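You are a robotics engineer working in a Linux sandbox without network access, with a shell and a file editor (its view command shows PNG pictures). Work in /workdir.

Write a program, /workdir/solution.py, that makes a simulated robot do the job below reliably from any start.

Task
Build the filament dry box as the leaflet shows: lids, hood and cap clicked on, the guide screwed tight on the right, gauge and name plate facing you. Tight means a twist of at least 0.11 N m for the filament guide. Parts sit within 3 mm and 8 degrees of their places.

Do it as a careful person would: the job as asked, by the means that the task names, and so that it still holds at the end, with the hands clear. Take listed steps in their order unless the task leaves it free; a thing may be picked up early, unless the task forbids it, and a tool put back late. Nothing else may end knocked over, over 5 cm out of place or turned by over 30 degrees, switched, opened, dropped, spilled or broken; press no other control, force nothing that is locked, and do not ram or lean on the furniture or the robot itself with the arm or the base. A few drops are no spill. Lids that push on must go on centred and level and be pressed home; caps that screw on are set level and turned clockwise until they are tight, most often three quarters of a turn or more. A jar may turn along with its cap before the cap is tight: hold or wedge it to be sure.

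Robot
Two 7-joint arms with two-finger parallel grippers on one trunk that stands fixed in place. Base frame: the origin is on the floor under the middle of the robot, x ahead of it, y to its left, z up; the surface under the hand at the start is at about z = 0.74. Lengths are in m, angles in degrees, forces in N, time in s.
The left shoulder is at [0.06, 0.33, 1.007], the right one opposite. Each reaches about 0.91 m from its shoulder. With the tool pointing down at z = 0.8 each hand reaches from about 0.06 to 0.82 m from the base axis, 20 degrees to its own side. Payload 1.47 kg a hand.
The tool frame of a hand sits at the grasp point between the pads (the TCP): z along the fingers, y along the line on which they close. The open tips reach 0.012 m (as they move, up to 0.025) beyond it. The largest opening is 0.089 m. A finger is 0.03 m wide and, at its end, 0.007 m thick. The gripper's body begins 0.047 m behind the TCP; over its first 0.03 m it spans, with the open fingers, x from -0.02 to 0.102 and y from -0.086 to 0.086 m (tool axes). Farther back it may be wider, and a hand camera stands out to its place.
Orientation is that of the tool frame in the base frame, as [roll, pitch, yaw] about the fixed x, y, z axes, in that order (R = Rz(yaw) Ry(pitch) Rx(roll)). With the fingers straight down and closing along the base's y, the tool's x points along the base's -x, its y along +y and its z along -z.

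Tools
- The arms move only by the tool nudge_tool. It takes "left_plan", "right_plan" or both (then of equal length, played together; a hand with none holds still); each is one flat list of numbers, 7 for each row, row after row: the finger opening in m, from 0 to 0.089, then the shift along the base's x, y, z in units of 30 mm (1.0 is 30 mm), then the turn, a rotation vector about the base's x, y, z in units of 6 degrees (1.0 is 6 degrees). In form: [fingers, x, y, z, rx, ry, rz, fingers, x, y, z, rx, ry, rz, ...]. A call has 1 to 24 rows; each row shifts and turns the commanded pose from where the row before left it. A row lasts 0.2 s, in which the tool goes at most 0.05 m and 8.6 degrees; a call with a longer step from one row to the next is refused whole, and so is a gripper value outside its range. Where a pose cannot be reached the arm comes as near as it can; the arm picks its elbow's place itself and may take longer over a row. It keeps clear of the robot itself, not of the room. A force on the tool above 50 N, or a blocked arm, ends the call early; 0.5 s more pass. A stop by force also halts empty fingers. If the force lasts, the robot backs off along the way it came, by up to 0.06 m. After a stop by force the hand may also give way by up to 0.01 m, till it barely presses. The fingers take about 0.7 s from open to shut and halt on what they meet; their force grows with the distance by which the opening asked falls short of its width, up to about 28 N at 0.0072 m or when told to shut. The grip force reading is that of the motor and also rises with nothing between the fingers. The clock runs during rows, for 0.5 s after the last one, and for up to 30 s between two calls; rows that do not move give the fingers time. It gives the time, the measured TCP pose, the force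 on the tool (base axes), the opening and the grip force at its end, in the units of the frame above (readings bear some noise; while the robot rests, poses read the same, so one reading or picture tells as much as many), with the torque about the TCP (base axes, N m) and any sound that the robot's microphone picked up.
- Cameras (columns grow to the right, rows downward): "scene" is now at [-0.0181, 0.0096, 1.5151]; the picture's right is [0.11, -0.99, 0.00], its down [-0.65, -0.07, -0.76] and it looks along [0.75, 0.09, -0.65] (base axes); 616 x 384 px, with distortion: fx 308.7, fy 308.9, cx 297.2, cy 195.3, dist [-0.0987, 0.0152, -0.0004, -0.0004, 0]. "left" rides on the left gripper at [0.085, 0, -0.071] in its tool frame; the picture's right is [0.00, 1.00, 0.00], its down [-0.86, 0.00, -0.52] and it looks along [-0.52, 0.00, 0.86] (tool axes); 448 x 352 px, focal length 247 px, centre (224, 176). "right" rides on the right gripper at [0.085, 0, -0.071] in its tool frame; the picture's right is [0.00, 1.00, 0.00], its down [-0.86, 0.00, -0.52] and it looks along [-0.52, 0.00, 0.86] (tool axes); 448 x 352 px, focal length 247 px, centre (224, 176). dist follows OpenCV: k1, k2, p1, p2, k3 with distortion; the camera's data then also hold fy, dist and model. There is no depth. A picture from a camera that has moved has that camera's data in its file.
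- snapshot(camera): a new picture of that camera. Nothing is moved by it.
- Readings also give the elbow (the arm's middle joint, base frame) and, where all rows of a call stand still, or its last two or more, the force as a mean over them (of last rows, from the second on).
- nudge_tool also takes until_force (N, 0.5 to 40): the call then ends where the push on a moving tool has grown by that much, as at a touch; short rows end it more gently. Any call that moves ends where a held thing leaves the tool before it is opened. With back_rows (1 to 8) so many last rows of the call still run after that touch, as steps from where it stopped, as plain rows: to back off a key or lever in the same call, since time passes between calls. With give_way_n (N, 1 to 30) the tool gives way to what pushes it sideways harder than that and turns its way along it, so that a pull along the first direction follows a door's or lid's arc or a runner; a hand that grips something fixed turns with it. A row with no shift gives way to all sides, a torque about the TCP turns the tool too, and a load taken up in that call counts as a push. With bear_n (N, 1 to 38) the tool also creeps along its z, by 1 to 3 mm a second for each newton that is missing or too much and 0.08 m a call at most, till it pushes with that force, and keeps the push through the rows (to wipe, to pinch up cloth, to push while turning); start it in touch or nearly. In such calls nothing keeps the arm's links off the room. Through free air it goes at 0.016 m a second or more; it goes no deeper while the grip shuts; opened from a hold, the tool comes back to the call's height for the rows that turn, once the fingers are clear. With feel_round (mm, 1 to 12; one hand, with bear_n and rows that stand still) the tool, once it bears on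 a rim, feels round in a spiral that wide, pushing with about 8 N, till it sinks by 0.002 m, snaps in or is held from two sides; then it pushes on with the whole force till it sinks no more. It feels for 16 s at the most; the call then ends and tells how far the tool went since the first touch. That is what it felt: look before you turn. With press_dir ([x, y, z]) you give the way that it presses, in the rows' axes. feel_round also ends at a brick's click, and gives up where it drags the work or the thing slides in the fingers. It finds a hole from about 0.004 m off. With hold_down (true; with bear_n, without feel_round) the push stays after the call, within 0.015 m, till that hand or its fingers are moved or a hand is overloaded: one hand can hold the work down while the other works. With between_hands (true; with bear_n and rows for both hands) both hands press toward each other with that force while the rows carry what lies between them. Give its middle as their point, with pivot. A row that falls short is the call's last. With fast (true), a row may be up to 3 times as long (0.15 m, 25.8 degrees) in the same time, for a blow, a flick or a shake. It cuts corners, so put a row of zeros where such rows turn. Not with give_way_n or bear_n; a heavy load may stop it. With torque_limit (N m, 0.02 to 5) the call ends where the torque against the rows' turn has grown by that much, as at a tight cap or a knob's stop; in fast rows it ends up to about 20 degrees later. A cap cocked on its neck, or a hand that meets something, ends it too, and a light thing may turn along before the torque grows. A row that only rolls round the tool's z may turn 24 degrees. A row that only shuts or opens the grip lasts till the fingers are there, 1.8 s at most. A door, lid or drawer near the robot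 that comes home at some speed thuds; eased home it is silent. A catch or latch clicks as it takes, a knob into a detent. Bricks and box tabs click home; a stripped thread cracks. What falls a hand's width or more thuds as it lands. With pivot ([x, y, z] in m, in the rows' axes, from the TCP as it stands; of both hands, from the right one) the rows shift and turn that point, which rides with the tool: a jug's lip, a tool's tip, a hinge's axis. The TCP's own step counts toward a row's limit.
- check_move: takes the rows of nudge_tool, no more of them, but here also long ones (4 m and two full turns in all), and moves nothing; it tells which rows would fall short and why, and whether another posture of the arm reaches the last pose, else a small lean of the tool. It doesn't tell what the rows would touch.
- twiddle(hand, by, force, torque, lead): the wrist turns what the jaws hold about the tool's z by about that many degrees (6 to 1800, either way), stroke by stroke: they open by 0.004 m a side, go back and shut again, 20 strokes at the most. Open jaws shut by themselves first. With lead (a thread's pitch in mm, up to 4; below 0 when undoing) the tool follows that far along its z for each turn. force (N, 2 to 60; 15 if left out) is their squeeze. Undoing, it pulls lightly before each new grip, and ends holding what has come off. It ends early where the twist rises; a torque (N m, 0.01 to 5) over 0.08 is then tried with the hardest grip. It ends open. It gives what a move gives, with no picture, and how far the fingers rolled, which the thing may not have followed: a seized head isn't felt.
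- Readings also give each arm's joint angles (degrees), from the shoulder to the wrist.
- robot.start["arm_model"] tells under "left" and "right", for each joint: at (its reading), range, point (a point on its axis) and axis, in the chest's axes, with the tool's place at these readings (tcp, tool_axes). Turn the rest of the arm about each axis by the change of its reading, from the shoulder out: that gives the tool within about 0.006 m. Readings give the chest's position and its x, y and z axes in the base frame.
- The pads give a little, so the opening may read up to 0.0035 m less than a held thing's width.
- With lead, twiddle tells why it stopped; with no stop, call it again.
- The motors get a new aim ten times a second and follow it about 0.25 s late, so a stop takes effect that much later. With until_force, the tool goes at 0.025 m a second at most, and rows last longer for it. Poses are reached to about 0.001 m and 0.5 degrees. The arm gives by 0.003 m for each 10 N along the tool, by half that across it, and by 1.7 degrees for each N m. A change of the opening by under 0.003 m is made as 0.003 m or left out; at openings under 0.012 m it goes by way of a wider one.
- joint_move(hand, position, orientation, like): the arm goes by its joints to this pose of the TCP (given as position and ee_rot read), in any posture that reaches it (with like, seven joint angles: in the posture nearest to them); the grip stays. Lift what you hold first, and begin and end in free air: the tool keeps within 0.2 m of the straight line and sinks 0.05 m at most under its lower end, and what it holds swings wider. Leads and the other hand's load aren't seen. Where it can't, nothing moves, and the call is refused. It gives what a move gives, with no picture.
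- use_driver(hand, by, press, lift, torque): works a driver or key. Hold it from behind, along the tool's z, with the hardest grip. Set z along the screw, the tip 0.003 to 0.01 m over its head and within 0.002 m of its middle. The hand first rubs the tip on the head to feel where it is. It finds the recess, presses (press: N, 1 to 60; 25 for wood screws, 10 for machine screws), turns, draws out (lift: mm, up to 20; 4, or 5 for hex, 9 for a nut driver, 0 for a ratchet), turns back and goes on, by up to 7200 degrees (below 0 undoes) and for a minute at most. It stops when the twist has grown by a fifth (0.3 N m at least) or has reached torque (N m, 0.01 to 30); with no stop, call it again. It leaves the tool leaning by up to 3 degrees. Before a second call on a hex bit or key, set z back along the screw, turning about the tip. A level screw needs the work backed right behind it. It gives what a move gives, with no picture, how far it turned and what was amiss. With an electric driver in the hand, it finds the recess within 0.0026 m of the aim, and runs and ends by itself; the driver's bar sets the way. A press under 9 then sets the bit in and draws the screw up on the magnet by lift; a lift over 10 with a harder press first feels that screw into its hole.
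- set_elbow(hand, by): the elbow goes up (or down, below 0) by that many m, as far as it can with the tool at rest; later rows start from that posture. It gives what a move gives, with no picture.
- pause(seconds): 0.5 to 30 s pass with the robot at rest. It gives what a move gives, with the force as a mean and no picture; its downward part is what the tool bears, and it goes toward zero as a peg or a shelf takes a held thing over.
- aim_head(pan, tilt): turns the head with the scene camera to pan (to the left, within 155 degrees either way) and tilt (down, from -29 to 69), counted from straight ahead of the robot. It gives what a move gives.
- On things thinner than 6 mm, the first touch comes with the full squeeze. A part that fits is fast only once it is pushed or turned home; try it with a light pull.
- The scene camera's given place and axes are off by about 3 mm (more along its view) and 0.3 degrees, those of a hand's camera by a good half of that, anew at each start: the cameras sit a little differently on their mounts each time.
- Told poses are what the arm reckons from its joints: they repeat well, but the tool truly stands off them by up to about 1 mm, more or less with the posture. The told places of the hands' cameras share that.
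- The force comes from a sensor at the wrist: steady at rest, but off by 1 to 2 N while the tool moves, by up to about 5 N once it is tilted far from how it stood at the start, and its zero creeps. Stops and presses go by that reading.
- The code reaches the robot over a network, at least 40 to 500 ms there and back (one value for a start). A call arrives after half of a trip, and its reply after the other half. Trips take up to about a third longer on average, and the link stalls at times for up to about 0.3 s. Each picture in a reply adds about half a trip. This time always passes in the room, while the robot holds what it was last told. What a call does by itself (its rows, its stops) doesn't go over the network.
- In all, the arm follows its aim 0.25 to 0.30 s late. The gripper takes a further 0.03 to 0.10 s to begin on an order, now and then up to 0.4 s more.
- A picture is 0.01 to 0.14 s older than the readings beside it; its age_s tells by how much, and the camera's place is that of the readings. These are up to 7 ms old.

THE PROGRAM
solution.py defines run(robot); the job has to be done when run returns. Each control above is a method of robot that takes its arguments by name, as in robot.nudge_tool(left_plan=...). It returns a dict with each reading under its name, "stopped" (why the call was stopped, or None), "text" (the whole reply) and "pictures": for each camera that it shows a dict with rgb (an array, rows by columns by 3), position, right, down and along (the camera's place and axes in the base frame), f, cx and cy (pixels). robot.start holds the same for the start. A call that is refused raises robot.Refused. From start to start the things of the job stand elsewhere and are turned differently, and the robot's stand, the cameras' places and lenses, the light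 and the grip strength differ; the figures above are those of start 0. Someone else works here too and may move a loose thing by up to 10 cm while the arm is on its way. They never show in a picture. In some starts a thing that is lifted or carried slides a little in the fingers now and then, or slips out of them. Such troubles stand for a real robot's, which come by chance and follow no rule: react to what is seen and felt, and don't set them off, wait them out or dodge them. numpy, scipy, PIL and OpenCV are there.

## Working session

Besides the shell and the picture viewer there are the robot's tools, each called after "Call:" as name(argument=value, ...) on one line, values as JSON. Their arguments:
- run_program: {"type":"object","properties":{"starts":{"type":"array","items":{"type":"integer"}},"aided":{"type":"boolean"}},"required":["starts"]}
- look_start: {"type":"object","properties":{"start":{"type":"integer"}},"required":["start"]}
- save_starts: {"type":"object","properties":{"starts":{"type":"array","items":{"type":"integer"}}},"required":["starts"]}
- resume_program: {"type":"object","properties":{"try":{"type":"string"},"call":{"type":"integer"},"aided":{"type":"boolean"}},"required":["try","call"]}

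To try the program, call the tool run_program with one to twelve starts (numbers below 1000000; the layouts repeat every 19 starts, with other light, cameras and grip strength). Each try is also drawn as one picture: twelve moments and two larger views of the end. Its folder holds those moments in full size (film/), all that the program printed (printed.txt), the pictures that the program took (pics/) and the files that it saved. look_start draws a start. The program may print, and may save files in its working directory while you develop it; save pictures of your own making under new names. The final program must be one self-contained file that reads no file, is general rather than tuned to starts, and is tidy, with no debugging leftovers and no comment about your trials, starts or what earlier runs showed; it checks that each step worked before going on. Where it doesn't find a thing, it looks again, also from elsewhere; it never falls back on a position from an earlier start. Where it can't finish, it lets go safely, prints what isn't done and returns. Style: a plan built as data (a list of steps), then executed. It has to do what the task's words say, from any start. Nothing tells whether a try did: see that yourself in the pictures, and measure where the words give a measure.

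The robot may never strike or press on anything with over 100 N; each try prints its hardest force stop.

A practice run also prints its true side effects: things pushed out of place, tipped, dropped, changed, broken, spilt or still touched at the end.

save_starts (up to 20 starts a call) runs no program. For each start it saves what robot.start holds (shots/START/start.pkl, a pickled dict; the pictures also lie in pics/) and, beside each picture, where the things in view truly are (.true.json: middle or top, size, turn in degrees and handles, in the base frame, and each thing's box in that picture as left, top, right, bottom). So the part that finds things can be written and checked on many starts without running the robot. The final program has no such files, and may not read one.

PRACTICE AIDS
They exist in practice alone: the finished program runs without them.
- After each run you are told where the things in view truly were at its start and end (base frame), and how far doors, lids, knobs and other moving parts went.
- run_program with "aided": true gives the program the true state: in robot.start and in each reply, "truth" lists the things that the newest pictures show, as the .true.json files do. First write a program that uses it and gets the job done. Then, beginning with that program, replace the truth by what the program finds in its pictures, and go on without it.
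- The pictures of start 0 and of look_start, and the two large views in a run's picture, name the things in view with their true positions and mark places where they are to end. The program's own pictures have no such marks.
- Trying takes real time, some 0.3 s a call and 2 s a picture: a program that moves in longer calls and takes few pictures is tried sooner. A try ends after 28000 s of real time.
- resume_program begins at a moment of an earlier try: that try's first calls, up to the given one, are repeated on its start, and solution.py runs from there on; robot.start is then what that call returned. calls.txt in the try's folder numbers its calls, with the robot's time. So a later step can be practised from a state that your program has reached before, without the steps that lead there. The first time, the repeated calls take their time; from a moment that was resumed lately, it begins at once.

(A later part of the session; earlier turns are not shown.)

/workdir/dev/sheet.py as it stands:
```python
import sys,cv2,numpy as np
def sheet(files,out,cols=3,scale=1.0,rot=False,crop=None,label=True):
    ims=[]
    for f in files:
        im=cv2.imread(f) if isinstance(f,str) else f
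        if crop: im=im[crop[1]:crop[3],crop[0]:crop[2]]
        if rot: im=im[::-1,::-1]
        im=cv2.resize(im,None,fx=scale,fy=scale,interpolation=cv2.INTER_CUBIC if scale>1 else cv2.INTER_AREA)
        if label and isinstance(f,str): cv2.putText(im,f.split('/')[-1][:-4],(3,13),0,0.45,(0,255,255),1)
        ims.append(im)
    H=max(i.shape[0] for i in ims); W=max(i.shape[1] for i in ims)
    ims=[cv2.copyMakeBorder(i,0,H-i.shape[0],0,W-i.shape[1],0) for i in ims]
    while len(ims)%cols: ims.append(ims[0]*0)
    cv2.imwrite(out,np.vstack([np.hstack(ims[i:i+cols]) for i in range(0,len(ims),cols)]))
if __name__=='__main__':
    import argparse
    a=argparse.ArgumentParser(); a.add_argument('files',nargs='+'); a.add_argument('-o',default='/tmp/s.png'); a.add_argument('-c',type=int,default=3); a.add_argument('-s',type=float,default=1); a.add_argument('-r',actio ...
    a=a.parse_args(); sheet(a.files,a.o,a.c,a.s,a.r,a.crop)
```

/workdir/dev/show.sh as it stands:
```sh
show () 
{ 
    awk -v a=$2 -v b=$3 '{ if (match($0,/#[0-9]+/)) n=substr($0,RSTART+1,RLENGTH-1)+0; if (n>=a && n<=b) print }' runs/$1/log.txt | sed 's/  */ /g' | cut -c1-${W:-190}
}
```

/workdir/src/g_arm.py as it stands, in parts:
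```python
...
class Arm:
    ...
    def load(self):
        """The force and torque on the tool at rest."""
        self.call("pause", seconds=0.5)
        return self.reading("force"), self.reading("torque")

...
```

View /tmp/s.png

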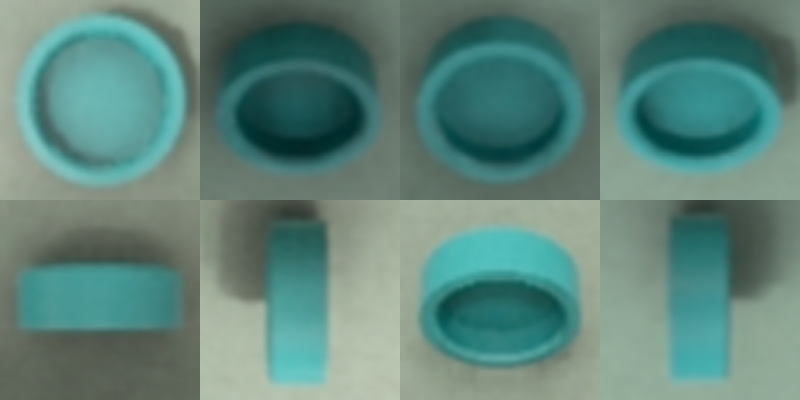

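```bash
cd /workdir; cat src/e_view.py
```

```text
# ---------------------------------------------------------------- pictures

class View:
    """A picture, its camera's frame (right, down, along) and what blocks its sight."""

    def __init__(self, picture):
        self.T = frame(picture["position"], np.array([picture["right"], picture["down"], picture["along"]]).T)
        self.blockers = []
        self.rgb = cv2.GaussianBlur(np.asarray(picture["rgb"], np.float32), (0, 0), 0.6)
        self.K = np.array([[picture["f"], 0, picture["cx"] - 0.5],
                           [0, picture.get("fy", picture["f"]), picture["cy"] - 0.5], [0, 0, 1]])
        self.dist = np.array(picture.get("dist", np.zeros(5)), float)

    def moved(self, T, blockers=()):
        view = copy.copy(self)
        view.T, view.blockers = T, list(blockers)
        return view

    @property
    def eye(self):
        return self.T[:3, 3]

    def project(self, points):
        c = apply(inverse(self.T), np.atleast_2d(points))
        n = c[:, :2] / np.maximum(c[:, 2:], 1e-3)
        r2 = np.minimum((n ** 2).sum(axis=1, keepdims=True), 3.0)
        return n * (1 + self.dist[0] * r2 + self.dist[1] * r2 ** 2) * np.diag(self.K)[:2] + self.K[:2, 2]

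    def on_level(self, pixels, z):
        """Where the rays through these pixels meet the level z."""
        n = cv2.undistortPoints(np.array(pixels, float).reshape(-1, 1, 2), self.K, self.dist)[:, 0]
        rays = np.c_[n, np.ones(len(n))] @ self.T[:3, :3].T
        return self.eye + rays * (z - self.eye[2]) / np.minimum(rays[:, 2:], -1e-3)

    def shows(self, points, others=(), border=3):
        """Which points are inside the picture and not behind a hand or one of `others`."""
        points = np.atleast_2d(points)
        uv = self.project(points)
        seen = ((uv >= border) & (uv < np.array(self.rgb.shape[1::-1]) - 1 - border)).all(axis=1)
        for shape, T in self.blockers:
            seen &= ~shape.hides(T, self.eye, points, 0.0012)
        for shape, T in others:
            seen &= ~shape.hides(T, self.eye, points, 0.0002)
        return seen

    def colours(self, uv, image=None):
        image = self.rgb if image is None else image
        uv = np.asarray(uv, np.float32)
        flat = uv.reshape(-1, uv.shape[-2], 2)
        values = cv2.remap(image, flat[..., 0], flat[..., 1], cv2.INTER_LINEAR, borderMode=cv2.BORDER_REPLICATE)
        return values.reshape(uv.shape[:-1] + image.shape[2:])


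class Outline:
    """The edges of a shape that a view can see, in the shape's own frame."""

    def __init__(self, view, shape, T, others):
        depth = np.linalg.norm(apply(T, shape.middle) - view.eye)
        points, along = shape.edges(T, view.eye, 2.5 * depth / view.K[0, 0])
        whole = np.ones(len(points), bool) if shape.clear else ~shape.hides(T, view.eye, points, -0.0002)
        keep = whole & view.shows(points, others)
        self.view, self.share = view, keep.sum() / max(whole.sum(), 1)
        self.points, self.along = apply(inverse(T), points[keep]), along[keep] @ T[:3, :3]


class Profile:
    """The contrast found across each edge point of an outline at one pose."""

    TICK = 0.5

    def __init__(self, outline, T, span):
        self.view = view = outline.view
        self.points = apply(T, outline.points)
        self.offsets = np.arange(-span, span + self.TICK / 2, self.TICK)
        self.uv = view.project(self.points)
        tangent = unit(view.project(apply(T, outline.points + 1e-4 * outline.along)) - self.uv)
        self.normal = tangent[:, ::-1] * [1, -1]
        across = self.uv[:, None] + self.normal[:, None] * np.r_[-span - 0.5, self.offsets, span + 0.5][:, None]
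        colour = sum(view.colours(across + k * tangent[:, None]) for k in (-1, 0, 1)) / 3
        level = ndimage.uniform_filter1d(colour.mean(axis=2), 13, axis=1)[:, 1:-1]
        self.contrast = np.linalg.norm(colour[:, 2:] - colour[:, :-2], axis=2) / (level + 25)
        self.merit = self.contrast ** 2 / (self.contrast ** 2 + 0.08 ** 2)

    def slopes(self, moves):
        """Pixels across the edge for one unit of each move."""
        return np.stack([((self.view.project(apply(m(0.01), self.points)) - self.uv) * self.normal).sum(axis=1) * 100
                         for m in moves], axis=1)

    def nearest_edge(self, width):
        """Offset of the likeliest edge across each point, and its weight."""
        c = self.contrast
        peak = (c[:, 1:-1] >= c[:, :-2]) & (c[:, 1:-1] > c[:, 2:])
        score = peak * np.sqrt(c[:, 1:-1]) * np.exp(-0.5 * (self.offsets[1:-1] / width) ** 2)
        rows, k = np.arange(len(c)), score.argmax(axis=1) + 1
        a, b, d = c[rows, k - 1], c[rows, k], c[rows, k + 1]
        offset = self.offsets[k] + self.TICK * np.clip(0.5 * (a - d) / np.minimum(a - 2 * b + d, -1e-9), -0.5, 0.5)
        return offset, self.merit[rows, k] * (score.max(axis=1) > 0)


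def slide(axis, reach):
    """A freedom of a fit: a shift along an axis, of about `reach` metres."""
    return lambda centre: lambda u: frame(np.asarray(axis) * reach * u)


def swivel(axis, reach):
    """A freedom of a fit: a turn about an axis through the thing, of about `reach` degrees."""
    return lambda centre: lambda u: about(centre, axis, reach * u)


Fit = collections.namedtuple("Fit", "T score share")


class Fitter:
    """Moves a shape within its freedoms until its edges lie on those of the views.

    Only the `wide` freedoms are searched; the `narrow` ones just take up what is left.
    """

    def __init__(self, views, shape, T, wide, narrow=(), others=()):
        self.views, self.shape, self.start, self.others, self.wide = views, shape, T, others, len(wide)
        self.moves = [freedom(apply(T, shape.middle)) for freedom in (*wide, *narrow)]

    def pose(self, amounts):
        return functools.reduce(lambda T, pair: pair[0](pair[1]) @ T, zip(self.moves, amounts), self.start)

    def outlines(self, amounts):
        found = [Outline(view, self.shape, self.pose(amounts), self.others) for view in self.views]
        return [outline for outline in found if len(outline.points) >= 8]

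    def peaks(self, outlines, amounts, scale, count):
        """The best few places on a grid round `amounts`."""
        profiles = [Profile(outline, self.pose(amounts), 9 + int(20 * scale ** 2)) for outline in outlines]
        slopes = np.vstack([p.slopes(self.moves[:self.wide]) for p in profiles])
        ticks = int(min(15, 2500 ** (1 / self.wide))) | 1
        grid = scale * np.array(list(itertools.product(np.linspace(-1, 1, ticks), repeat=self.wide)))
        coarse = scale * np.sqrt((slopes ** 2).mean(axis=0)).max() / (ticks - 1) / Profile.TICK
        merit = ndimage.gaussian_filter1d(np.vstack([p.merit for p in profiles]), max(0.7 * coarse, 0.5), axis=1)
        some = np.arange(0, len(merit), 1 + len(merit) // 500)
        index = np.rint(grid @ slopes[some].T / Profile.TICK + merit.shape[1] // 2).astype(int)
        score = merit[some, np.clip(index, 0, merit.shape[1] - 1)].mean(axis=1)
        top = ndimage.maximum_filter(score.reshape([ticks] * self.wide), 3).ravel() == score
        return [amounts + np.pad(grid[k], (0, len(amounts) - self.wide)) for k in np.argsort(-score * top)[:count]]

    def polish(self, outlines, amounts):
        for width in (2.0, 1.3, 1.0, 0.8):
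            profiles = [Profile(outline, self.pose(amounts), 5) for outline in outlines]
            offset, weight = np.hstack([p.nearest_edge(width) for p in profiles])
            slopes, step = np.vstack([p.slopes(self.moves) for p in profiles]), 0 * amounts
            for _ in range(4):
                w = weight / (1 + ((offset - slopes @ step) / (0.7 * width)) ** 2) ** 2
                step = np.linalg.solve(slopes.T @ (slopes * w[:, None]) + 4 * np.eye(len(step)),
                                       slopes.T @ (w * offset) - 4 * amounts)
            amounts = amounts + step
        offset, weight = np.hstack([Profile(o, self.pose(amounts), 3).nearest_edge(1.0) for o in outlines])
        return float(np.mean(weight * np.exp(-offset ** 2))), amounts

    def best(self):
        """The pose, the share of its edges that found contrast, and the share in sight."""
        none = np.zeros(len(self.moves))
        first, found = self.outlines(none), []
        for rough in [none] + (self.peaks(first, none, 1.0, 2) if first else []):
            outlines = first if rough is none else self.outlines(rough)
            if outlines:
                starts = [none] * (rough is none) + self.peaks(outlines, rough, 0.3, 2)
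                found += [self.polish(outlines, amounts) for amounts in starts]
        amounts = max(found, key=lambda f: f[0] * (1 - 0.03 * f[1] @ f[1]), default=(0, none))[1]
        outlines = self.outlines(amounts)
        if not outlines:
            return Fit(self.start, 0.0, 0.0)
        score, amounts = self.polish(outlines, amounts)
        return Fit(self.pose(amounts), score, max(outline.share for outline in outlines))
```

```bash
cd /workdir; python3 dev/sheet.py runs/038_start122/111_locate_foot.jpg runs/038_start122/250_locate_foot.jpg runs/038_start123/093_locate_foot.jpg runs/038_start123/215_locate_foot.jpg -o /tmp/s.png -c 2 -s 1; . dev/show.sh; W=150 show 038_start129 585 665 | grep -v -E "pause|joint" | cut -c1-150 | head -60
```

```text
 #585 nudge r t1084 p [ 702.5 -171.8 935. ] F [1.3, -1.5, -0.3] M [-0.07, -0.1, 0.0] g 0.0259 28.0 q [ 24 31 -10 83 -6 55 46]
 #586 nudge r t1086 p [ 702.6 -171.4 934.9] F [-0.8, 0.0, -0.1] M [-0.07, -0.11, -0.01] g 0.0259 28.3 q [ 26 33 -11 81 -6 57 53]
 twists False
 #587 nudge r t1088 p [ 702.2 -170.9 934.9] F [-0.2, 0.6, -0.2] M [-0.08, -0.06, -0.01] g 0.0454 0.0 q [ 26 32 -11 82 -6 57 53]
 #588 nudge r t1093 p [ 705.4 -178.3 935. ] F [0.6, 0.3, 0.5] M [-0.05, 0.07, 0.02] g 0.0454 0.0 q [ -2 34 15 80 4 58 -54]
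 #589 locate guide moved [-1. -0.3 0. ] [0. 0. 0.] s0.60/0.92 L0.67 err [ 0.2 -0.3 0.7] tilt 0/0 
 #590 nudge r t1095 p [ 704.3 -177.4 936.2] F [1.0, 0.7, 0.7] M [-0.12, 0.13, 0.03] g 0.0454 0.1 q [ -1 33 15 80 4 58 -54]
 #592 nudge r t1098 p [ 704.1 -177.2 936.3] F [-0.4, 1.1, 0.7] M [-0.1, 0.07, 0.01] g 0.0259 28.3 q [ -1 33 15 80 4 58 -54]
 #593 nudge r t1100 p [ 703.4 -176.8 936. ] F [0.9, 1.3, 0.3] M [-0.13, 0.1, 0.02] g 0.0259 28.2 q [ 1 32 13 83 4 55 -45]
 #594 nudge r t1102 p [ 703. -176.4 936. ] F [0.5, 0.8, 0.4] M [-0.08, 0.09, 0.11] g 0.0259 27.2 q [ 3 30 11 86 3 52 -36]
 #595 nudge r t1103 p [ 702.6 -176.1 936.1] F [0.6, 0.7, 0.2] M [-0.11, 0.07, 0.16] g 0.0259 28.0 q [ 5 29 8 87 2 50 -26]
 #596 nudge r t1105 p [ 702.7 -175.8 936.1] F [0.6, 0.1, 0.1] M [-0.12, 0.02, 0.31] g 0.0259 27.8 q [ 6 29 8 88 2 50 -23]
 twists True
 #597 nudge r t1106 p [ 702.6 -175.6 936. ] F [0.0, 0.7, 0.1] M [-0.1, -0.02, -0.03] g 0.0454 0.1 q [ 6 29 8 88 2 50 -22]
 #598 nudge r t1108 p [ 702.6 -175.5 975.9] F [0.1, 0.5, -0.1] M [-0.06, -0.01, -0.02] g 0.0454 0.0 q [ 6 27 8 84 2 56 -22]
 #599 locate guide moved [-0.6 -0.1 0. ] [0. 0. 0.] s0.58/0.92 L0.67 err [-0.5 -0.4 0.3] tilt 0/0 
== place cap 600 1109.6 cpu 60
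 #600 plan cap r2 lean 15/15 open 0.042/0.030 q [-21 47 1 86 1 32 -7] to [ 709.7 -171.5 925.1] cpu 0
 #601 nudge r t1111 p [ 702.3 -175. 1042.1] F [0.2, 0.7, -0.1] M [-0.09, -0.01, -0.03] g 0.0454 0.0 q [ 6 26 8 74 2 66 -21]
 #603 nudge r t1115 p [ 691.2 -563.4 833.7] F [-0.5, 0.8, -0.2] M [-0.11, -0.1, -0.03] g 0.0416 0.1 q [-21 38 0 92 2 36 -7]
 #604 locate cap moved [ 0.7 -1.5 0. ] [0. 0. 0.] s0.69/1.00 L0.67 err [-0.6 -0.1 0. ] tilt 0/0 
 #604 plan cap r2 lean 15/15 open 0.042/0.030 q [-22 47 1 86 1 32 -7] to [ 709.7 -171.5 925.1] cpu 0
 #605 nudge r t1118 p [ 690.6 -567. 833.6] F [-0.3, 0.6, 0.1] M [-0.08, -0.07, -0.02] g 0.0416 0.1 q [-21 38 0 91 2 36 -8]
 #606 nudge r t1121 p [ 706.8 -570.6 774.8] F [-1.0, 0.5, 0.0] M [-0.06, -0.16, -0.02] g 0.0416 0.1 q [-21 47 0 86 2 32 -8]
 #607 locate cap moved [-0.1 -0.3 0. ] [0. 0. 0.] s0.76/1.00 L0.65 err [-0.7 -0.4 0. ] tilt 0/0 
 #608 nudge r t1123 p [ 706.6 -571.4 771.3] F [-0.3, 0.6, -0.2] M [-0.09, -0.08, -0.02] g 0.0416 0.0 q [-21 47 0 86 2 32 -7]
 #609 nudge r t1125 p [ 706.6 -571.4 771.3] F [-0.6, 0.5, -0.3] M [-0.08, -0.12, -0.02] g 0.0176 27.9 q [-21 47 0 86 2 32 -7]
 #610 nudge r t1131 p [ 705.2 -250.8 919.4] F [-0.7, 0.7, -0.8] M [-0.1, -0.15, -0.04] g 0.0176 28.3 q [ 2 27 6 94 -3 44 0]
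 #611 nudge r t1133 p [ 705.2 -172.7 979.3] F [-0.2, 0.7, -0.2] M [-0.1, -0.06, -0.03] g 0.0176 27.5 q [ 7 27 9 84 -4 54 2]
 #612 held cap moved [ 0.5 0.1 -0.3] [ 0.1 -0. 0. ] s0.68/0.65 L0.64 err [-0. -0.2 0. ] tilt 1/0 
 #612 locate guide moved [0.5 0.1 0. ] [0. 0. 0.] s0.67/0.33 L0.44 err [ 0. -0.3 0.3] tilt 0/0 
 #613 nudge r t1135 p [ 704.2 -172.7 979.4] F [-0.3, 0.9, 0.0] M [-0.13, -0.07, -0.04] g 0.0176 28.1 q [ 7 27 9 84 -4 55 2]
 #615 nudge r t1139 p [ 704.4 -172.6 963.9] F [-0.2, 0.9, 0.3] M [-0.13, -0.05, -0.03] g 0.0176 27.5 STOP q [ 7 28 9 85 -5 53 2]
 #617 nudge r t1143 p [ 704.7 -172.5 963.8] F [0.4, 0.6, 4.1] M [-0.12, -0.02, -0.02] g 0.0176 27.7 q [ 7 27 9 86 -5 52 2]
 #618 nudge r t1146 p [ 704.8 -172.6 963.8] F [-0.9, 0.3, 3.5] M [-0.12, -0.04, -0.04] g 0.0176 28.0 q [ 7 28 8 86 -5 52 2]
 #619 nudge r t1150 p [ 704.3 -172.9 963.8] F [-0.7, 0.6, 3.5] M [-0.13, -0.03, -0.04] g 0.0176 27.8 q [ 7 28 8 86 -5 52 2]
 #620 nudge r t1153 p [ 704.4 -172.8 963.8] F [-0.5, 0.9, 3.4] M [-0.17, -0.01, -0.04] g 0.0176 28.0 q [ 7 28 8 86 -5 52 2]
 #620 down left 7.4
 #621 nudge r t1154 p [ 704.5 -172.8 972.5] F [0.0, 0.9, -0.2] M [-0.13, -0.05, -0.04] g 0.0176 27.8 q [ 7 27 8 84 -5 54 2]
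 #622 held cap moved [ 0. -0. -0.1] [ 0. -0.1 -0. ] s0.69/0.65 L0.64 err [ 0.1 -0.4 0.1] tilt 1/0 
 #622 locate guide moved [-0.1 -0.1 0. ] [0. 0. 0.] s0.50/0.26 L0.43 err [-0.1 -0.4 0.3] tilt 0/0 
 #623 nudge r t1157 p [ 704.4 -172.8 972.4] F [-0.2, 0.5, -0.6] M [-0.07, -0.09, -0.03] g 0.0176 28.2 q [ 7 27 8 84 -5 54 2]
 #625 nudge r t1160 p [ 703.4 -173. 963.4] F [-0.4, 0.6, 0.3] M [-0.11, -0.07, -0.03] g 0.0176 28.1 STOP q [ 7 27 8 86 -5 52 2]
 #627 nudge r t1164 p [ 704.9 -172.9 963.6] F [-1.2, 0.4, 3.0] M [-0.1, -0.11, -0.03] g 0.0176 27.9 q [ 7 27 8 86 -5 52 2]
 #628 nudge r t1167 p [ 704. -173.2 963.3] F [-0.3, 0.5, 3.8] M [-0.09, -0.11, -0.03] g 0.0176 27.5 q [ 7 27 8 86 -4 52 2]
 #629 nudge r t1170 p [ 703.7 -173.4 963.3] F [-0.6, 0.2, 3.5] M [-0.09, -0.05, -0.02] g 0.0176 28.1 q [ 7 27 8 87 -5 51 2]
 #630 nudge r t1174 p [ 703.5 -173.3 963.3] F [-0.5, 0.4, 3.3] M [-0.12, 0.0, -0.03] g 0.0176 27.7 q [ 7 27 8 86 -5 52 2]
 #630 down left 6.8
 #631 nudge r t1175 p [ 703.1 -173.5 972.6] F [-0.2, 0.9, -0.2] M [-0.11, -0.07, -0.04] g 0.0176 27.7 q [ 7 27 8 85 -4 53 1]
 #632 held cap moved [-0. 0. -0.1] [-0. -0.1 -0. ] s0.69/0.65 L0.64 err [-0.2 -1.1 -0.9] tilt 0/0 
 #632 locate guide moved [ 0.1 -0.2 0. ] [0. 0. 0.] s0.49/0.28 L0.46 err [ 0. -0.5 0.3] tilt 0/0 
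 #633 nudge r t1177 p [ 704.6 -173.1 972.6] F [-0.2, 0.6, 0.0] M [-0.08, -0.06, -0.02] g 0.0176 28.0 q [ 7 27 8 84 -5 54 2]
 #635 nudge r t1180 p [ 705.1 -173.1 963.4] F [-0.6, 0.7, 0.4] M [-0.11, -0.1, -0.03] g 0.0176 28.3 STOP q [ 7 28 8 85 -5 53 2]
 #637 nudge r t1185 p [ 705.4 -172.8 963.4] F [0.1, 0.1, 4.0] M [-0.06, -0.06, -0.01] g 0.0176 28.2 q [ 7 28 8 85 -5 53 2]
 #638 nudge r t1188 p [ 705.5 -172.8 963.4] F [-0.5, 0.4, 3.2] M [-0.09, -0.05, -0.02] g 0.0176 27.5 q [ 7 28 8 85 -4 53 1]
 #639 nudge r t1191 p [ 704.9 -172.9 963.4] F [-1.2, 0.5, 4.3] M [-0.1, -0.13, -0.03] g 0.0176 28.3 q [ 7 28 8 85 -5 53 2]
 #640 nudge r t1194 p [ 704.5 -173.2 963.4] F [-0.5, 0.6, 3.6] M [-0.11, -0.05, -0.03] g 0.0176 27.8 q [ 7 28 8 86 -5 53 2]
 #640 down left 6.8
 #641 nudge r t1196 p [ 704.3 -173.3 972.3] F [-0.5, 0.8, -0.1] M [-0.11, -0.1, -0.04] g 0.0176 27.9 q [ 7 27 8 84 -5 54 2]
 #642 held cap moved [-0. -0. -0.1] [-0. -0. 0.] s0.69/0.65 L0.65 err [-0.2 -1.1 -0.3] tilt 1/0 
```

View /tmp/s.png

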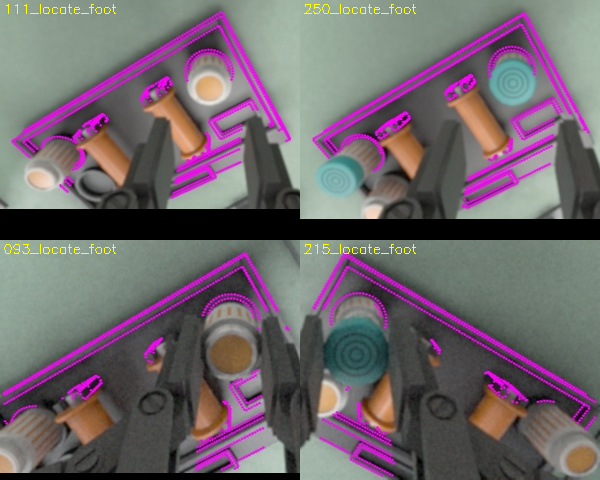

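```bash
cd /workdir; cat dev/aid.py | head -80; ls runs/038_start129 | grep -v -E "^[0-9]+_|exam|state|survey"
```

```text
# ================================================================ development aids
import pickle,time,sys,traceback,base64,zlib,types
np.set_printoptions(precision=1,suppress=True,linewidth=200)
LOG=dict(n=0,last=[],t=0,all=[],h='left',fits=[],drop=None,finds=[]); KINDS_BY={k.name:k for k in INVENTORY}; SAVE=True
def bright(im,g=0.6): return (255*(np.clip(im,0,255)/255.)**g).astype(np.uint8)
def overlay(view,items,pad=12,others=(),g=0.6,size=300):
    pts=[view.project(apply(T,o.points)) for o,T in ((Outline(view,shape,T,others),T) for shape,T in items) if len(o.points)]
    uv=np.vstack(pts) if pts else np.array([[0,0],[447,351]])
    a=np.maximum(uv.min(0)-pad,0).astype(int); b=np.minimum(uv.max(0)+pad,view.rgb.shape[1::-1]).astype(int); zoom=size/max(b-a)
    im=cv2.resize(bright(view.rgb[a[1]:b[1],a[0]:b[0],::-1],g),None,fx=zoom,fy=zoom,interpolation=cv2.INTER_CUBIC)
    for u in (uv-a+0.5)*zoom-0.5: cv2.circle(im,(int(u[0]*16),int(u[1]*16)),11,(255,0,255),-1,cv2.LINE_AA,4)
    return im
class Spy:
    def __init__(s,r): s._r=r; s.start=r.start; s.Refused=r.Refused; LOG['last']=r.start.get('truth',[])
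    def __getattr__(s,name):
        def f(**k):
            fake=False
            if LOG['drop'] is not None and name=='nudge_tool':
                key=[a for a in k if a.endswith('_plan')][0]; rows=np.reshape(k[key],(-1,7)); i=min(int(LOG['drop']*(len(rows)-3)),len(rows)-3); LOG['drop']=None
                rows=rows[:i+4]; rows[i:,0]=min(OPEN,rows[0,0]+0.03); k[key]=rows.ravel().tolist(); fake=True; LOG['arm'].opening=rows[-1,0]
            LOG['n']+=1; r=getattr(s._r,name)(**k)
            if fake: r={**r,'stopped':'FAKE DROP'}
            if name=='snapshot': LOG['last']=r.get('truth',[]); LOG['all']=(LOG['all']+[LOG['last']])[-11:]; return r
            h=k.get('hand') or ('left' if 'left_plan' in k else 'right' if 'right_plan' in k else None); LOG['t']=r['time_s']
            st=('STOP' if 'as much as was asked' in r['stopped'] else '!!'+r['stopped'][:200]) if r['stopped'] else ''
            if h: LOG['h']=h
            h=LOG.get('h','left')
            print(f"   #{LOG['n']} {name[:5]} {h[0]} t{r['time_s']:.0f} p",np.array(r[h+'_position'])*1000,'F',r[h+'_force'],'M',r[h+'_torque'],'g',r[h+'_finger_gap'],r[h+'_finger_force'],st,'HEARD '+str(r['heard']) if 'heard' in r else '','q',np.round(r[h+'_joint angles']).astype(int))
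            return r
        return f
def off(kind,T,truth=None):
    c=[(np.linalg.norm(t['centre']-apply(T,kind.shape.middle)),i,t) for i,t in enumerate(truth or LOG['last']) if NAMES.get(t['name'])==kind.name]
    if not c: return ''
    t=min(c)[2]; K,U=true_pose(t); tilt=angle_between(T[:3,:3]@(X if kind.axis is X else Z),Z)
    return f"err {(apply(T,kind.shape.middle)-t['centre'])*1000} tilt {t['tilt']}/{tilt:.0f}"+('' if kind.axis is Z else f" yaw {wrap(heading(T[:3,1])-heading(U[:3,1]),180 if kind.axis is X or kind is RACK else 360):.1f}")
def pack(v): return dict(rgb=np.clip(np.rint(v.rgb),0,255).astype(np.uint8),T=v.T,K=v.K,dist=v.dist,fingers=[(max(s.T[1,3]-s.half[1] for s in sh.solids[::4])*2,T) for sh,T in v.blockers])
def world(job): return [(t.kind.name,t.T,{a:b for a,b in t.__dict__.items() if a not in('kind','T')}) for t in job.things]
def around(cls,name):
    def deco(f):
        g=getattr(cls,name); setattr(cls,name,lambda self,*a,**k:f(types.MethodType(g,self),self,*a,**k))
    return deco
@around(Fitter,'best')
def _(g,self): fit=g(); LOG['fits']=LOG['fits'][-1:]+[fit]; return fit
def seen(self,what,thing,arm,view,fit,ref,extra=''):
    n=LOG['n']; k=thing.kind; T=fit.T
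    print(f" #{n} {what} {k.name} moved",(T[:3,3]-ref[:3,3])*1000,twist_between(ref,T),f"s{fit.score:.2f}/{fit.share:.2f} L{likeness([self.sight(thing,arm,view)],k.shape,T):.2f}",off(k,T),extra)
    cv2.imwrite(f'{n:03d}_{what}_{k.name[:4]}.jpg',overlay(view,[(k.shape,T)],others=self.bodies(thing) if what=='locate' else ()))
    if SAVE: pickle.dump(dict(view=pack(view),pose=T,ref=ref,truth=LOG['last'],things=world(self),i=self.things.index(thing),table=arm.table),open(f'{n:03d}_{what}_{k.name[:4]}.pkl','wb'))
@around(Bench,'locate')
def _(g,self,thing,arm,view,*a):
    try: return g(thing,arm,view,*a)
    finally: seen(self,'locate',thing,arm,view,LOG['fits'][-1],thing.T)
@around(Bench,'locate_held')
def _(g,self,thing,arm,view,grip):
    r=g(thing,arm,view,grip); slid=LOG['fits'][-1].T is thing.T
    seen(self,'held',thing,arm,view,LOG['fits'][-1 if slid else -2],arm.pose@grip,'SLID' if slid else ''); return r
@around(Job,'plan')
def _(g,self,thing,goal,bodies):
    t=time.process_time(); r=g(thing,goal,bodies); k=thing.kind; t=time.process_time()-t
    if not r: print(f" #{LOG['n']} plan {k.name} NONE cpu {t:.0f}",thing.centre*1000); save_state(self); return r
    h=r.pick.hold; print(f" #{LOG['n']} plan {k.name} {h.hand[0]}{[x is h.grasp for x in k.grasps+k.spare+list(k.hauls)].index(True)} lean {angle_between(h.tool[:3,2],-Z):.0f}/{angle_between(r.place.hold.tool[:3,2],-Z):.0f} open {r.pick.opening:.3f}/{r.place.opening:.3f} q",h.q.round().astype(int),'to',r.goal[:3,3]*1000,'' if r.goal is goal else f'VIA tilt {angle_between(r.goal[:3,2],Z):.0f}',f'cpu {t:.0f}'); return r
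@around(Arm,'lower')
def _(g,self,*a,**k): r=g(*a,**k); print(f" #{LOG['n']} down left {r*1000:.1f}"); return r
@around(Job,'confirm')
def _(g,self,thing,arm,step):
    try: return g(thing,arm,step)
    finally: print(f" #{LOG['n']} result {thing.kind.name}",(inverse(self.foot.T)@thing.T)[:3,3]*1000,thing.seat)
@around(Bench,'read_face')
def _(g,self,thing,*a,**k):
    T=thing.T; g(thing,*a,**k); print(f" #{LOG['n']} face {thing.kind.name} marked {thing.faced} turned",twist_between(T,thing.T),off(thing.kind,thing.T))
@around(Search,'best')
def _(g,self,count):
    LOG['sights']=self.sights
    for T in g(count): print(f" #{LOG['n']} found {self.kind.name} m0",apply(T,self.kind.shape.middle)*1000,off(self.kind,T,sum(LOG['all'][-len(self.sights):],[]))); yield T
def tables(job,sights): return [job.arms['left'].table if s.hand=='left' else job.arms['right'].table for s in sights if hasattr(s,'hand')]
@around(Patches,'__init__')
def _(g,self,view,table): g(view,table); self.table=table
@around(Bench,'examine')
def _(g,self,thing):
calls.txt
film
film.png
log.txt
pics
printed.txt
solution.py
```

```bash
cd /workdir; . dev/show.sh; W=150 show 038_start132 640 1063 | grep -v -E "pause|joint|nudge|found (spool|roller|pot|lid|gauge|name)" | cut -c1-150 | head -64
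```

```text
 #642 locate cap moved [0.4 0.3 0. ] [0. 0. 0.] s0.65/1.00 L0.69 err [-0.1 0.4 0. ] tilt 0/0 
 #648 held cap moved [-0.5 -0.5 -0.2] [-0.1 0.1 -0. ] s0.68/0.88 L0.62 err [-0.3 0.4 0.1] tilt 1/0 
 #648 locate guide moved [-0.1 0.2 0. ] [0. 0. 0.] s0.79/0.34 L0.12 err [0.3 0.9 0.3] tilt 0/0 
 #651 held cap moved [-0.6 -0.2 -0.4] [-0. 0.1 0. ] s0.72/0.88 L0.62 err [-0.4 0.1 -0.5] tilt 1/0 
 #655 down left 0.2
the guide is not where it was; looking again
 #685 found cap m0 [ 607.5 -316.2 748. ] err [ 1.5 -0.2 0. ] tilt 0/0
 #685 stock cpu 7 foot err [ 0.1 1.3 -0.3] tilt 0/0 yaw 0.1 unsure ['cap']
== place cap 686 1186.2 cpu 79
 #686 examine cap
 #699 found cap m0 [ 606.4 -315.4 748. ] err [0.4 0.6 0. ] tilt 0/0
 #699 plan cap r5 lean 38/38 open 0.042/0.030 q [ 4 28 -2 141 2 -27 0] to [757.9 -23.7 925.1] cpu 0
 #703 locate cap moved [-0.3 0.2 0. ] [0. 0. 0.] s0.62/1.00 L0.67 err [0.1 0.8 0. ] tilt 0/0 
 #703 plan cap r5 lean 38/38 open 0.042/0.030 q [ 4 28 -2 141 2 -27 0] to [757.9 -23.7 925.1] cpu 0
 #706 locate cap moved [ 0.4 -0. 0. ] [0. 0. 0.] s0.64/1.00 L0.67 err [0.5 0.7 0. ] tilt 0/0 
 #711 held cap moved [-0.1 -0.1 -0.4] [-0.1 0.1 0. ] s0.73/0.85 L0.62 err [-0. 0.4 -1.1] tilt 0/0 
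 #711 locate guide moved [3.5 1.7 0. ] [0. 0. 0.] s0.88/0.33 L0.23 err [0.5 0.7 0.3] tilt 0/0 
 #719 down left 5.9
 #721 held cap moved [-0.1 -0. -0.3] [-0.1 0.2 -0. ] s0.72/0.87 L0.63 err [-0.6 0.7 -1.8] tilt 0/0 
 #721 locate guide moved [-0.4 -0.1 0. ] [0. 0. 0.] s0.74/0.39 L0.18 err [0.2 0.7 0.3] tilt 0/0 
 #724 held cap moved [-0.1 -0.1 -0.3] [ 0. 0.1 -0. ] s0.76/0.85 L0.62 err [-0.2 0.9 -1.4] tilt 0/0 
 #728 down left -0.8
the guide is not where it was; looking again
 #760 found cap m0 [ 608.2 -315.8 748. ] err [ 1.2 -0.8 0. ] tilt 0/0
 #760 stock cpu 8 foot err [ 0.5 0.2 -0.3] tilt 0/0 yaw 0.2 unsure ['cap']
== place cap 761 1329.5 cpu 94
 #761 examine cap
 #774 found cap m0 [ 607.6 -315.2 748. ] err [ 0.6 -0.2 0. ] tilt 0/0
 #774 plan cap r5 lean 38/38 open 0.042/0.030 q [ 4 28 -2 141 2 -27 0] to [758.4 -24.8 925.1] cpu 0
 #778 locate cap moved [-0.2 0.2 0. ] [0. 0. 0.] s0.58/1.00 L0.66 err [ 0.3 -0.1 0. ] tilt 0/0 
 #778 plan cap r5 lean 38/38 open 0.042/0.030 q [ 4 28 -2 141 2 -27 0] to [758.4 -24.8 925.1] cpu 0
 #781 locate cap moved [0.3 0.1 0. ] [0. 0. 0.] s0.66/1.00 L0.67 err [0.6 0. 0. ] tilt 0/0 
 #787 held cap moved [-0.2 -0.3 -0.3] [-0.1 0.1 0. ] s0.71/0.84 L0.61 err [-0.6 0.2 -0.3] tilt 0/0 
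 #787 locate guide moved [2.9 2.8 0. ] [0. 0. 0.] s0.87/0.33 L0.27 err [0.5 0.7 0.3] tilt 0/0 
 #789 held cap moved [-0.2 -0.1 -0.2] [-0.1 0.2 -0. ] s0.64/0.85 L0.61 err [-0.4 -0. -0.9] tilt 1/1 
 #789 locate guide moved [ 0.3 -0.1 0. ] [0. 0. 0.] s0.69/0.39 L0.15 err [0.8 0.6 0.3] tilt 0/0 
 #792 held cap moved [-0.3 -0.2 -0.4] [-0. 0.1 0. ] s0.73/0.86 L0.60 err [-0.9 0.3 -0.5] tilt 0/0 
 #796 down left 0.1
the guide is not where it was; looking again
 #828 found cap m0 [ 609.9 -315.5 748. ] err [ 0.9 -0.5 0. ] tilt 0/0
 #828 stock cpu 6 foot err [ 0.1 0.2 -0.3] tilt 0/0 yaw 0.0 unsure ['cap']
== place cap 829 1453.1 cpu 108
 #829 examine cap
 #842 found cap m0 [ 609.3 -314.7 748. ] err [0.3 0.3 0. ] tilt 0/0
 #842 plan cap r5 lean 38/38 open 0.042/0.030 q [ 4 28 -2 140 2 -27 0] to [757.8 -24.7 925.1] cpu 0
 #846 locate cap moved [-0.2 0.3 0. ] [0. 0. 0.] s0.61/1.00 L0.68 err [0.1 0.6 0. ] tilt 0/0 
 #846 plan cap r5 lean 38/38 open 0.042/0.030 q [ 4 28 -2 140 2 -27 0] to [757.8 -24.7 925.1] cpu 0
 #849 locate cap moved [ 0.5 -0.2 0. ] [0. 0. 0.] s0.65/1.00 L0.69 err [0.6 0.4 0. ] tilt 0/0 
 #855 held cap moved [-0.8 -0.3 -0.2] [ 0.1 -0.1 -0. ] s0.68/0.76 L0.63 err [-0.3 0.4 -0.1] tilt 1/0 
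 #855 locate guide moved [-0.8 -3. 0. ] [0. 0. 0.] s0.51/0.33 L0.03 err [-3.8 -5. 0.3] tilt 0/0 
 #858 held cap moved [-0.9 0. -0.2] [ 0.1 -0.1 -0. ] s0.68/0.79 L0.61 err [ 0.6 0.5 -0.6] tilt 1/0 
 #862 down left 0.1
the guide is not where it was; looking again
 #892 found cap m0 [ 610.4 -316.2 748. ] err [ 1.4 -0.2 0. ] tilt 0/0
 #892 stock cpu 8 foot err [-0.2 0.7 -0.3] tilt 0/0 yaw -0.3 unsure ['cap']
== place cap 893 1571.9 cpu 122
 #893 examine cap
 #906 found cap m0 [ 609.4 -315.4 748. ] err [0.4 0.6 0. ] tilt 0/0
 #906 plan cap r3 lean 22/22 open 0.042/0.030 q [-12 25 13 131 7 4 -24] to [757.2 -24.3 925.1] cpu 0
 #908 locate cap moved [0.1 0.1 0. ] [0. 0. 0.] s0.62/1.00 L0.66 err [0.5 0.7 0. ] tilt 0/0 
 #908 plan cap r3 lean 22/22 open 0.042/0.030 q [-12 25 13 131 7 4 -24] to [757.2 -24.3 925.1] cpu 0
 #911 locate cap moved [-0.1 0.1 0. ] [0. 0. 0.] s0.67/1.00 L0.65 err [0.4 0.8 0. ] tilt 0/0 
 #916 held cap moved [ 0. 0.1 -0.1] [-0. -0. 0.] s0.64/0.66 L0.64 err [ 0.1 0.1 -0.6] tilt 0/0 
 #916 locate guide moved [4.2 1.9 0. ] [0. 0. 0.] s0.64/0.43 L0.51 err [0.6 0.3 0.3] tilt 0/0 
```

```bash
cd /workdir; sed -n 1,110p src/e_work.py; python3 - <<'E'
import pickle,numpy as np
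for r,n in(('038_start129',612),('038_start117',None),('038_start116',None)):
    import glob
    fs=sorted(glob.glob(f'runs/{r}/*_held_cap.pkl'))[:1]
    for f in fs:
        d=pickle.load(open(f.replace('held_cap','locate_guid'),'rb'))
        th={k:T for k,T,_ in d['things']}
        g=[t for t in d['truth'] if 'guide' in t['name']][0]
        seat=(th['foot']@np.array([0,-0.0718,0,1]))[:2]
        print(f,'seat by foot',(seat*1000).round(1),'guide belief',(th['guide'][:2,3]*1000).round(1),'true',np.array(g['centre'])[:2]*1000)
E
python3 dev/sheet.py runs/038_start132/{648,711,721,855}_locate_guid.jpg -o /tmp/s.png -c 4 -s 0.8
```

```text
# ---------------------------------------------------------------- finding things by their colours

HUES = {RED: -4, ORANGE: -56, YELLOW: -82, GREEN: -149, TEAL: 180, BLUE: 135}
BARE_CHROMA = np.array([-0.18, -0.14])


def table_colour(views):
    """The logarithm of the table's colour in the pictures of one camera."""
    points = np.array([(x, y, TABLE) for x in np.arange(0.55, 0.9, 0.01) for y in np.arange(-0.5, 0.5, 0.01)])
    return np.median(np.vstack([np.log(view.colours(view.project(points)[:, None])[view.shows(points), 0] + 6)
                                for view in views]), axis=0)


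class Patches:
    """A view sorted into colours. Things that have been found claim their pixels and hide what is lower."""

    def __init__(self, view, table):
        self.view = view
        light = np.log(view.rgb + 6) - table
        away = light[..., [0, 2]] - light[..., [1]]
        chroma, level = away + BARE_CHROMA, light.mean(axis=2)
        strength, unlike = np.linalg.norm(chroma, axis=2), np.linalg.norm(away, axis=2)
        hue = np.degrees(np.arctan2(chroma[..., 1:], chroma[..., :1]))
        vivid, bare = (strength > 0.36) & (unlike > 0.25), (unlike < strength) & (level > -0.7)
        self.labels = np.select([vivid, bare, level > 0, level > -0.45],
                                [np.array(list(HUES))[np.abs(wrap(hue - list(HUES.values()))).argmin(axis=2)],
                                 BARE, WHITE, GREY], DARK).astype(np.uint16)
        self.cover = np.zeros(level.shape, np.float32)
        for shape, T in view.blockers:
            self.claim(shape, T, np.inf)

    def polygon(self, solid, T, origin=0):
        return cv2.convexHull(np.rint((self.view.project(apply(T, solid.corners)) - origin) * 16).astype(np.int32))

    def claim(self, shape, T, height=None):
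        for solid in shape.solids:
            if (solid.colour or height) and apply(inverse(self.view.T) @ T, solid.T[:3, 3])[2] > 0.01:
                mask = cv2.fillConvexPoly(np.zeros(self.cover.shape, np.uint8), self.polygon(solid, T), 1, shift=4)
                mask = (cv2.dilate(mask, np.ones((7, 7))) > 0) & (bool(height) | (self.labels & solid.colour > 0))
                self.labels[mask] = 0
                self.cover[mask] = np.maximum(self.cover[mask], height or apply(T, solid.corners)[:, 2].max())

    def mask(self, colour):
        return cv2.morphologyEx((self.labels & colour > 0).astype(np.uint8), cv2.MORPH_OPEN, np.ones((3, 3)))

    def blobs(self, colour, z, least):
        """Where the patches of a colour lie if they are at the level z, given their least area there."""
        _, _, stats, centres = cv2.connectedComponentsWithStats(self.mask(colour))
        points = self.view.on_level(centres, z)[1:]
        areas = stats[1:, cv2.CC_STAT_AREA] * ((points - self.view.eye) ** 2).sum(axis=1) / self.view.K[0, 0] ** 2
        return points[(areas > least) & (areas < 60 * least)]

    def compare(self, shape, T):
        """For each colour of a shape: the pixels that agree with it, those that could, and all of them."""
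        uv = self.view.project(apply(T, shape.corners))
        low, high = np.floor(uv.min(axis=0)).astype(int) - 12, np.ceil(uv.max(axis=0)).astype(int) + 12
        a, b = np.maximum(low, 0), np.minimum(high, self.labels.shape[::-1])
        if (b - a < 13).any() or (high - low > 1500).any():
            return np.zeros((len(shape.colours), 3))
        drawn, eye = np.zeros((high - low)[::-1], np.uint16), apply(inverse(T), self.view.eye)
        allowed = drawn.copy()
        for solid in sorted(shape.coloured, key=lambda solid: -abs(eye[2] - solid.T[2, 3])):
            polygon = self.polygon(solid, T, low)
            cv2.fillConvexPoly(drawn, polygon, solid.colour, shift=4)
            cv2.fillConvexPoly(allowed, polygon, solid.tints, shift=4)
        window, part = np.s_[a[1]:b[1], a[0]:b[0]], np.s_[a[1] - low[1]:b[1] - low[1], a[0] - low[0]:b[0] - low[0]]
        labels, plain = self.labels[window], self.cover[window] < apply(T, shape.middle)[2]
        agree, counts = labels & allowed[part] > 0, []
        for colour, tints in shape.colours.items():
            own = drawn == colour
            near = cv2.dilate(own[part].astype(np.uint8), np.ones((17, 17))) > 0
            counts.append(((own[part] & agree).sum(),
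                           (own[part] & plain).sum() + (near & ~agree & (labels & tints > 0)).sum(), own.sum()))
        return np.array(counts, float)


def likeness(sights, shape, T):
    """How well a shape fills the patches of its colours, from 0 to 1."""
    counts = np.array([sight.compare(shape, T) for sight in sights])
    agree, could = (counts[..., :2] / (counts[..., 2:] + 10)).sum(axis=0).T
    return float(np.mean(agree / (could + 0.4)))


def climb(sights, shape, T, shifts, turns, sizes=(4, 2, 1)):
    """Shifts and turns a shape along and about the given axes for as long as its likeness grows."""
    score = likeness(sights, shape, T)
    for size in sizes:
        for _ in range(8):
            before = score
            for axis, is_turn in [(a, False) for a in shifts] + [(a, True) for a in turns]:
                for sign in (size, -size):
                    step = sign * (0.001 + shape.radius / 50)
                    moved = (about(apply(T, shape.middle), axis, 3 * sign) if is_turn else frame(axis * step)) @ T
                    better = likeness(sights, shape, moved)
                    if better > score:
                        T, score = moved, better
                        break
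            if score < before + 0.002:
                break
    return score, T


def hollowness(sights, T):
    """How clearly the views that face the cap's open end, if it lies like this, show a dark bore there."""
    rings = apply(T, np.vstack([circle(0, 0, 0, radius, radius / 4)[:, :3] for radius in (0.0042, 0.0071)]))
    views = [sight.view for sight in sights if angle_between(T[:3, 2], T[:3, 3] - sight.view.eye) < 68]
    shades = [view.colours(view.project(rings).reshape(2, -1, 2)).mean(axis=2) for view in views]
    return sum(0.72 - np.median(bore / rim) for bore, rim in shades)
runs/038_start129/1015_held_cap.pkl seat by foot [ 703.5 -171.5] guide belief [ 699.2 -173.2] true [ 706. -173.]
runs/038_start117/1008_held_cap.pkl seat by foot [760.2 -22.2] guide belief [757.7 -24.8] true [758. -25.]
runs/038_start116/647_held_cap.pkl seat by foot [708.8 -21.7] guide belief [706.3 -23.3] true [706. -24.]
```

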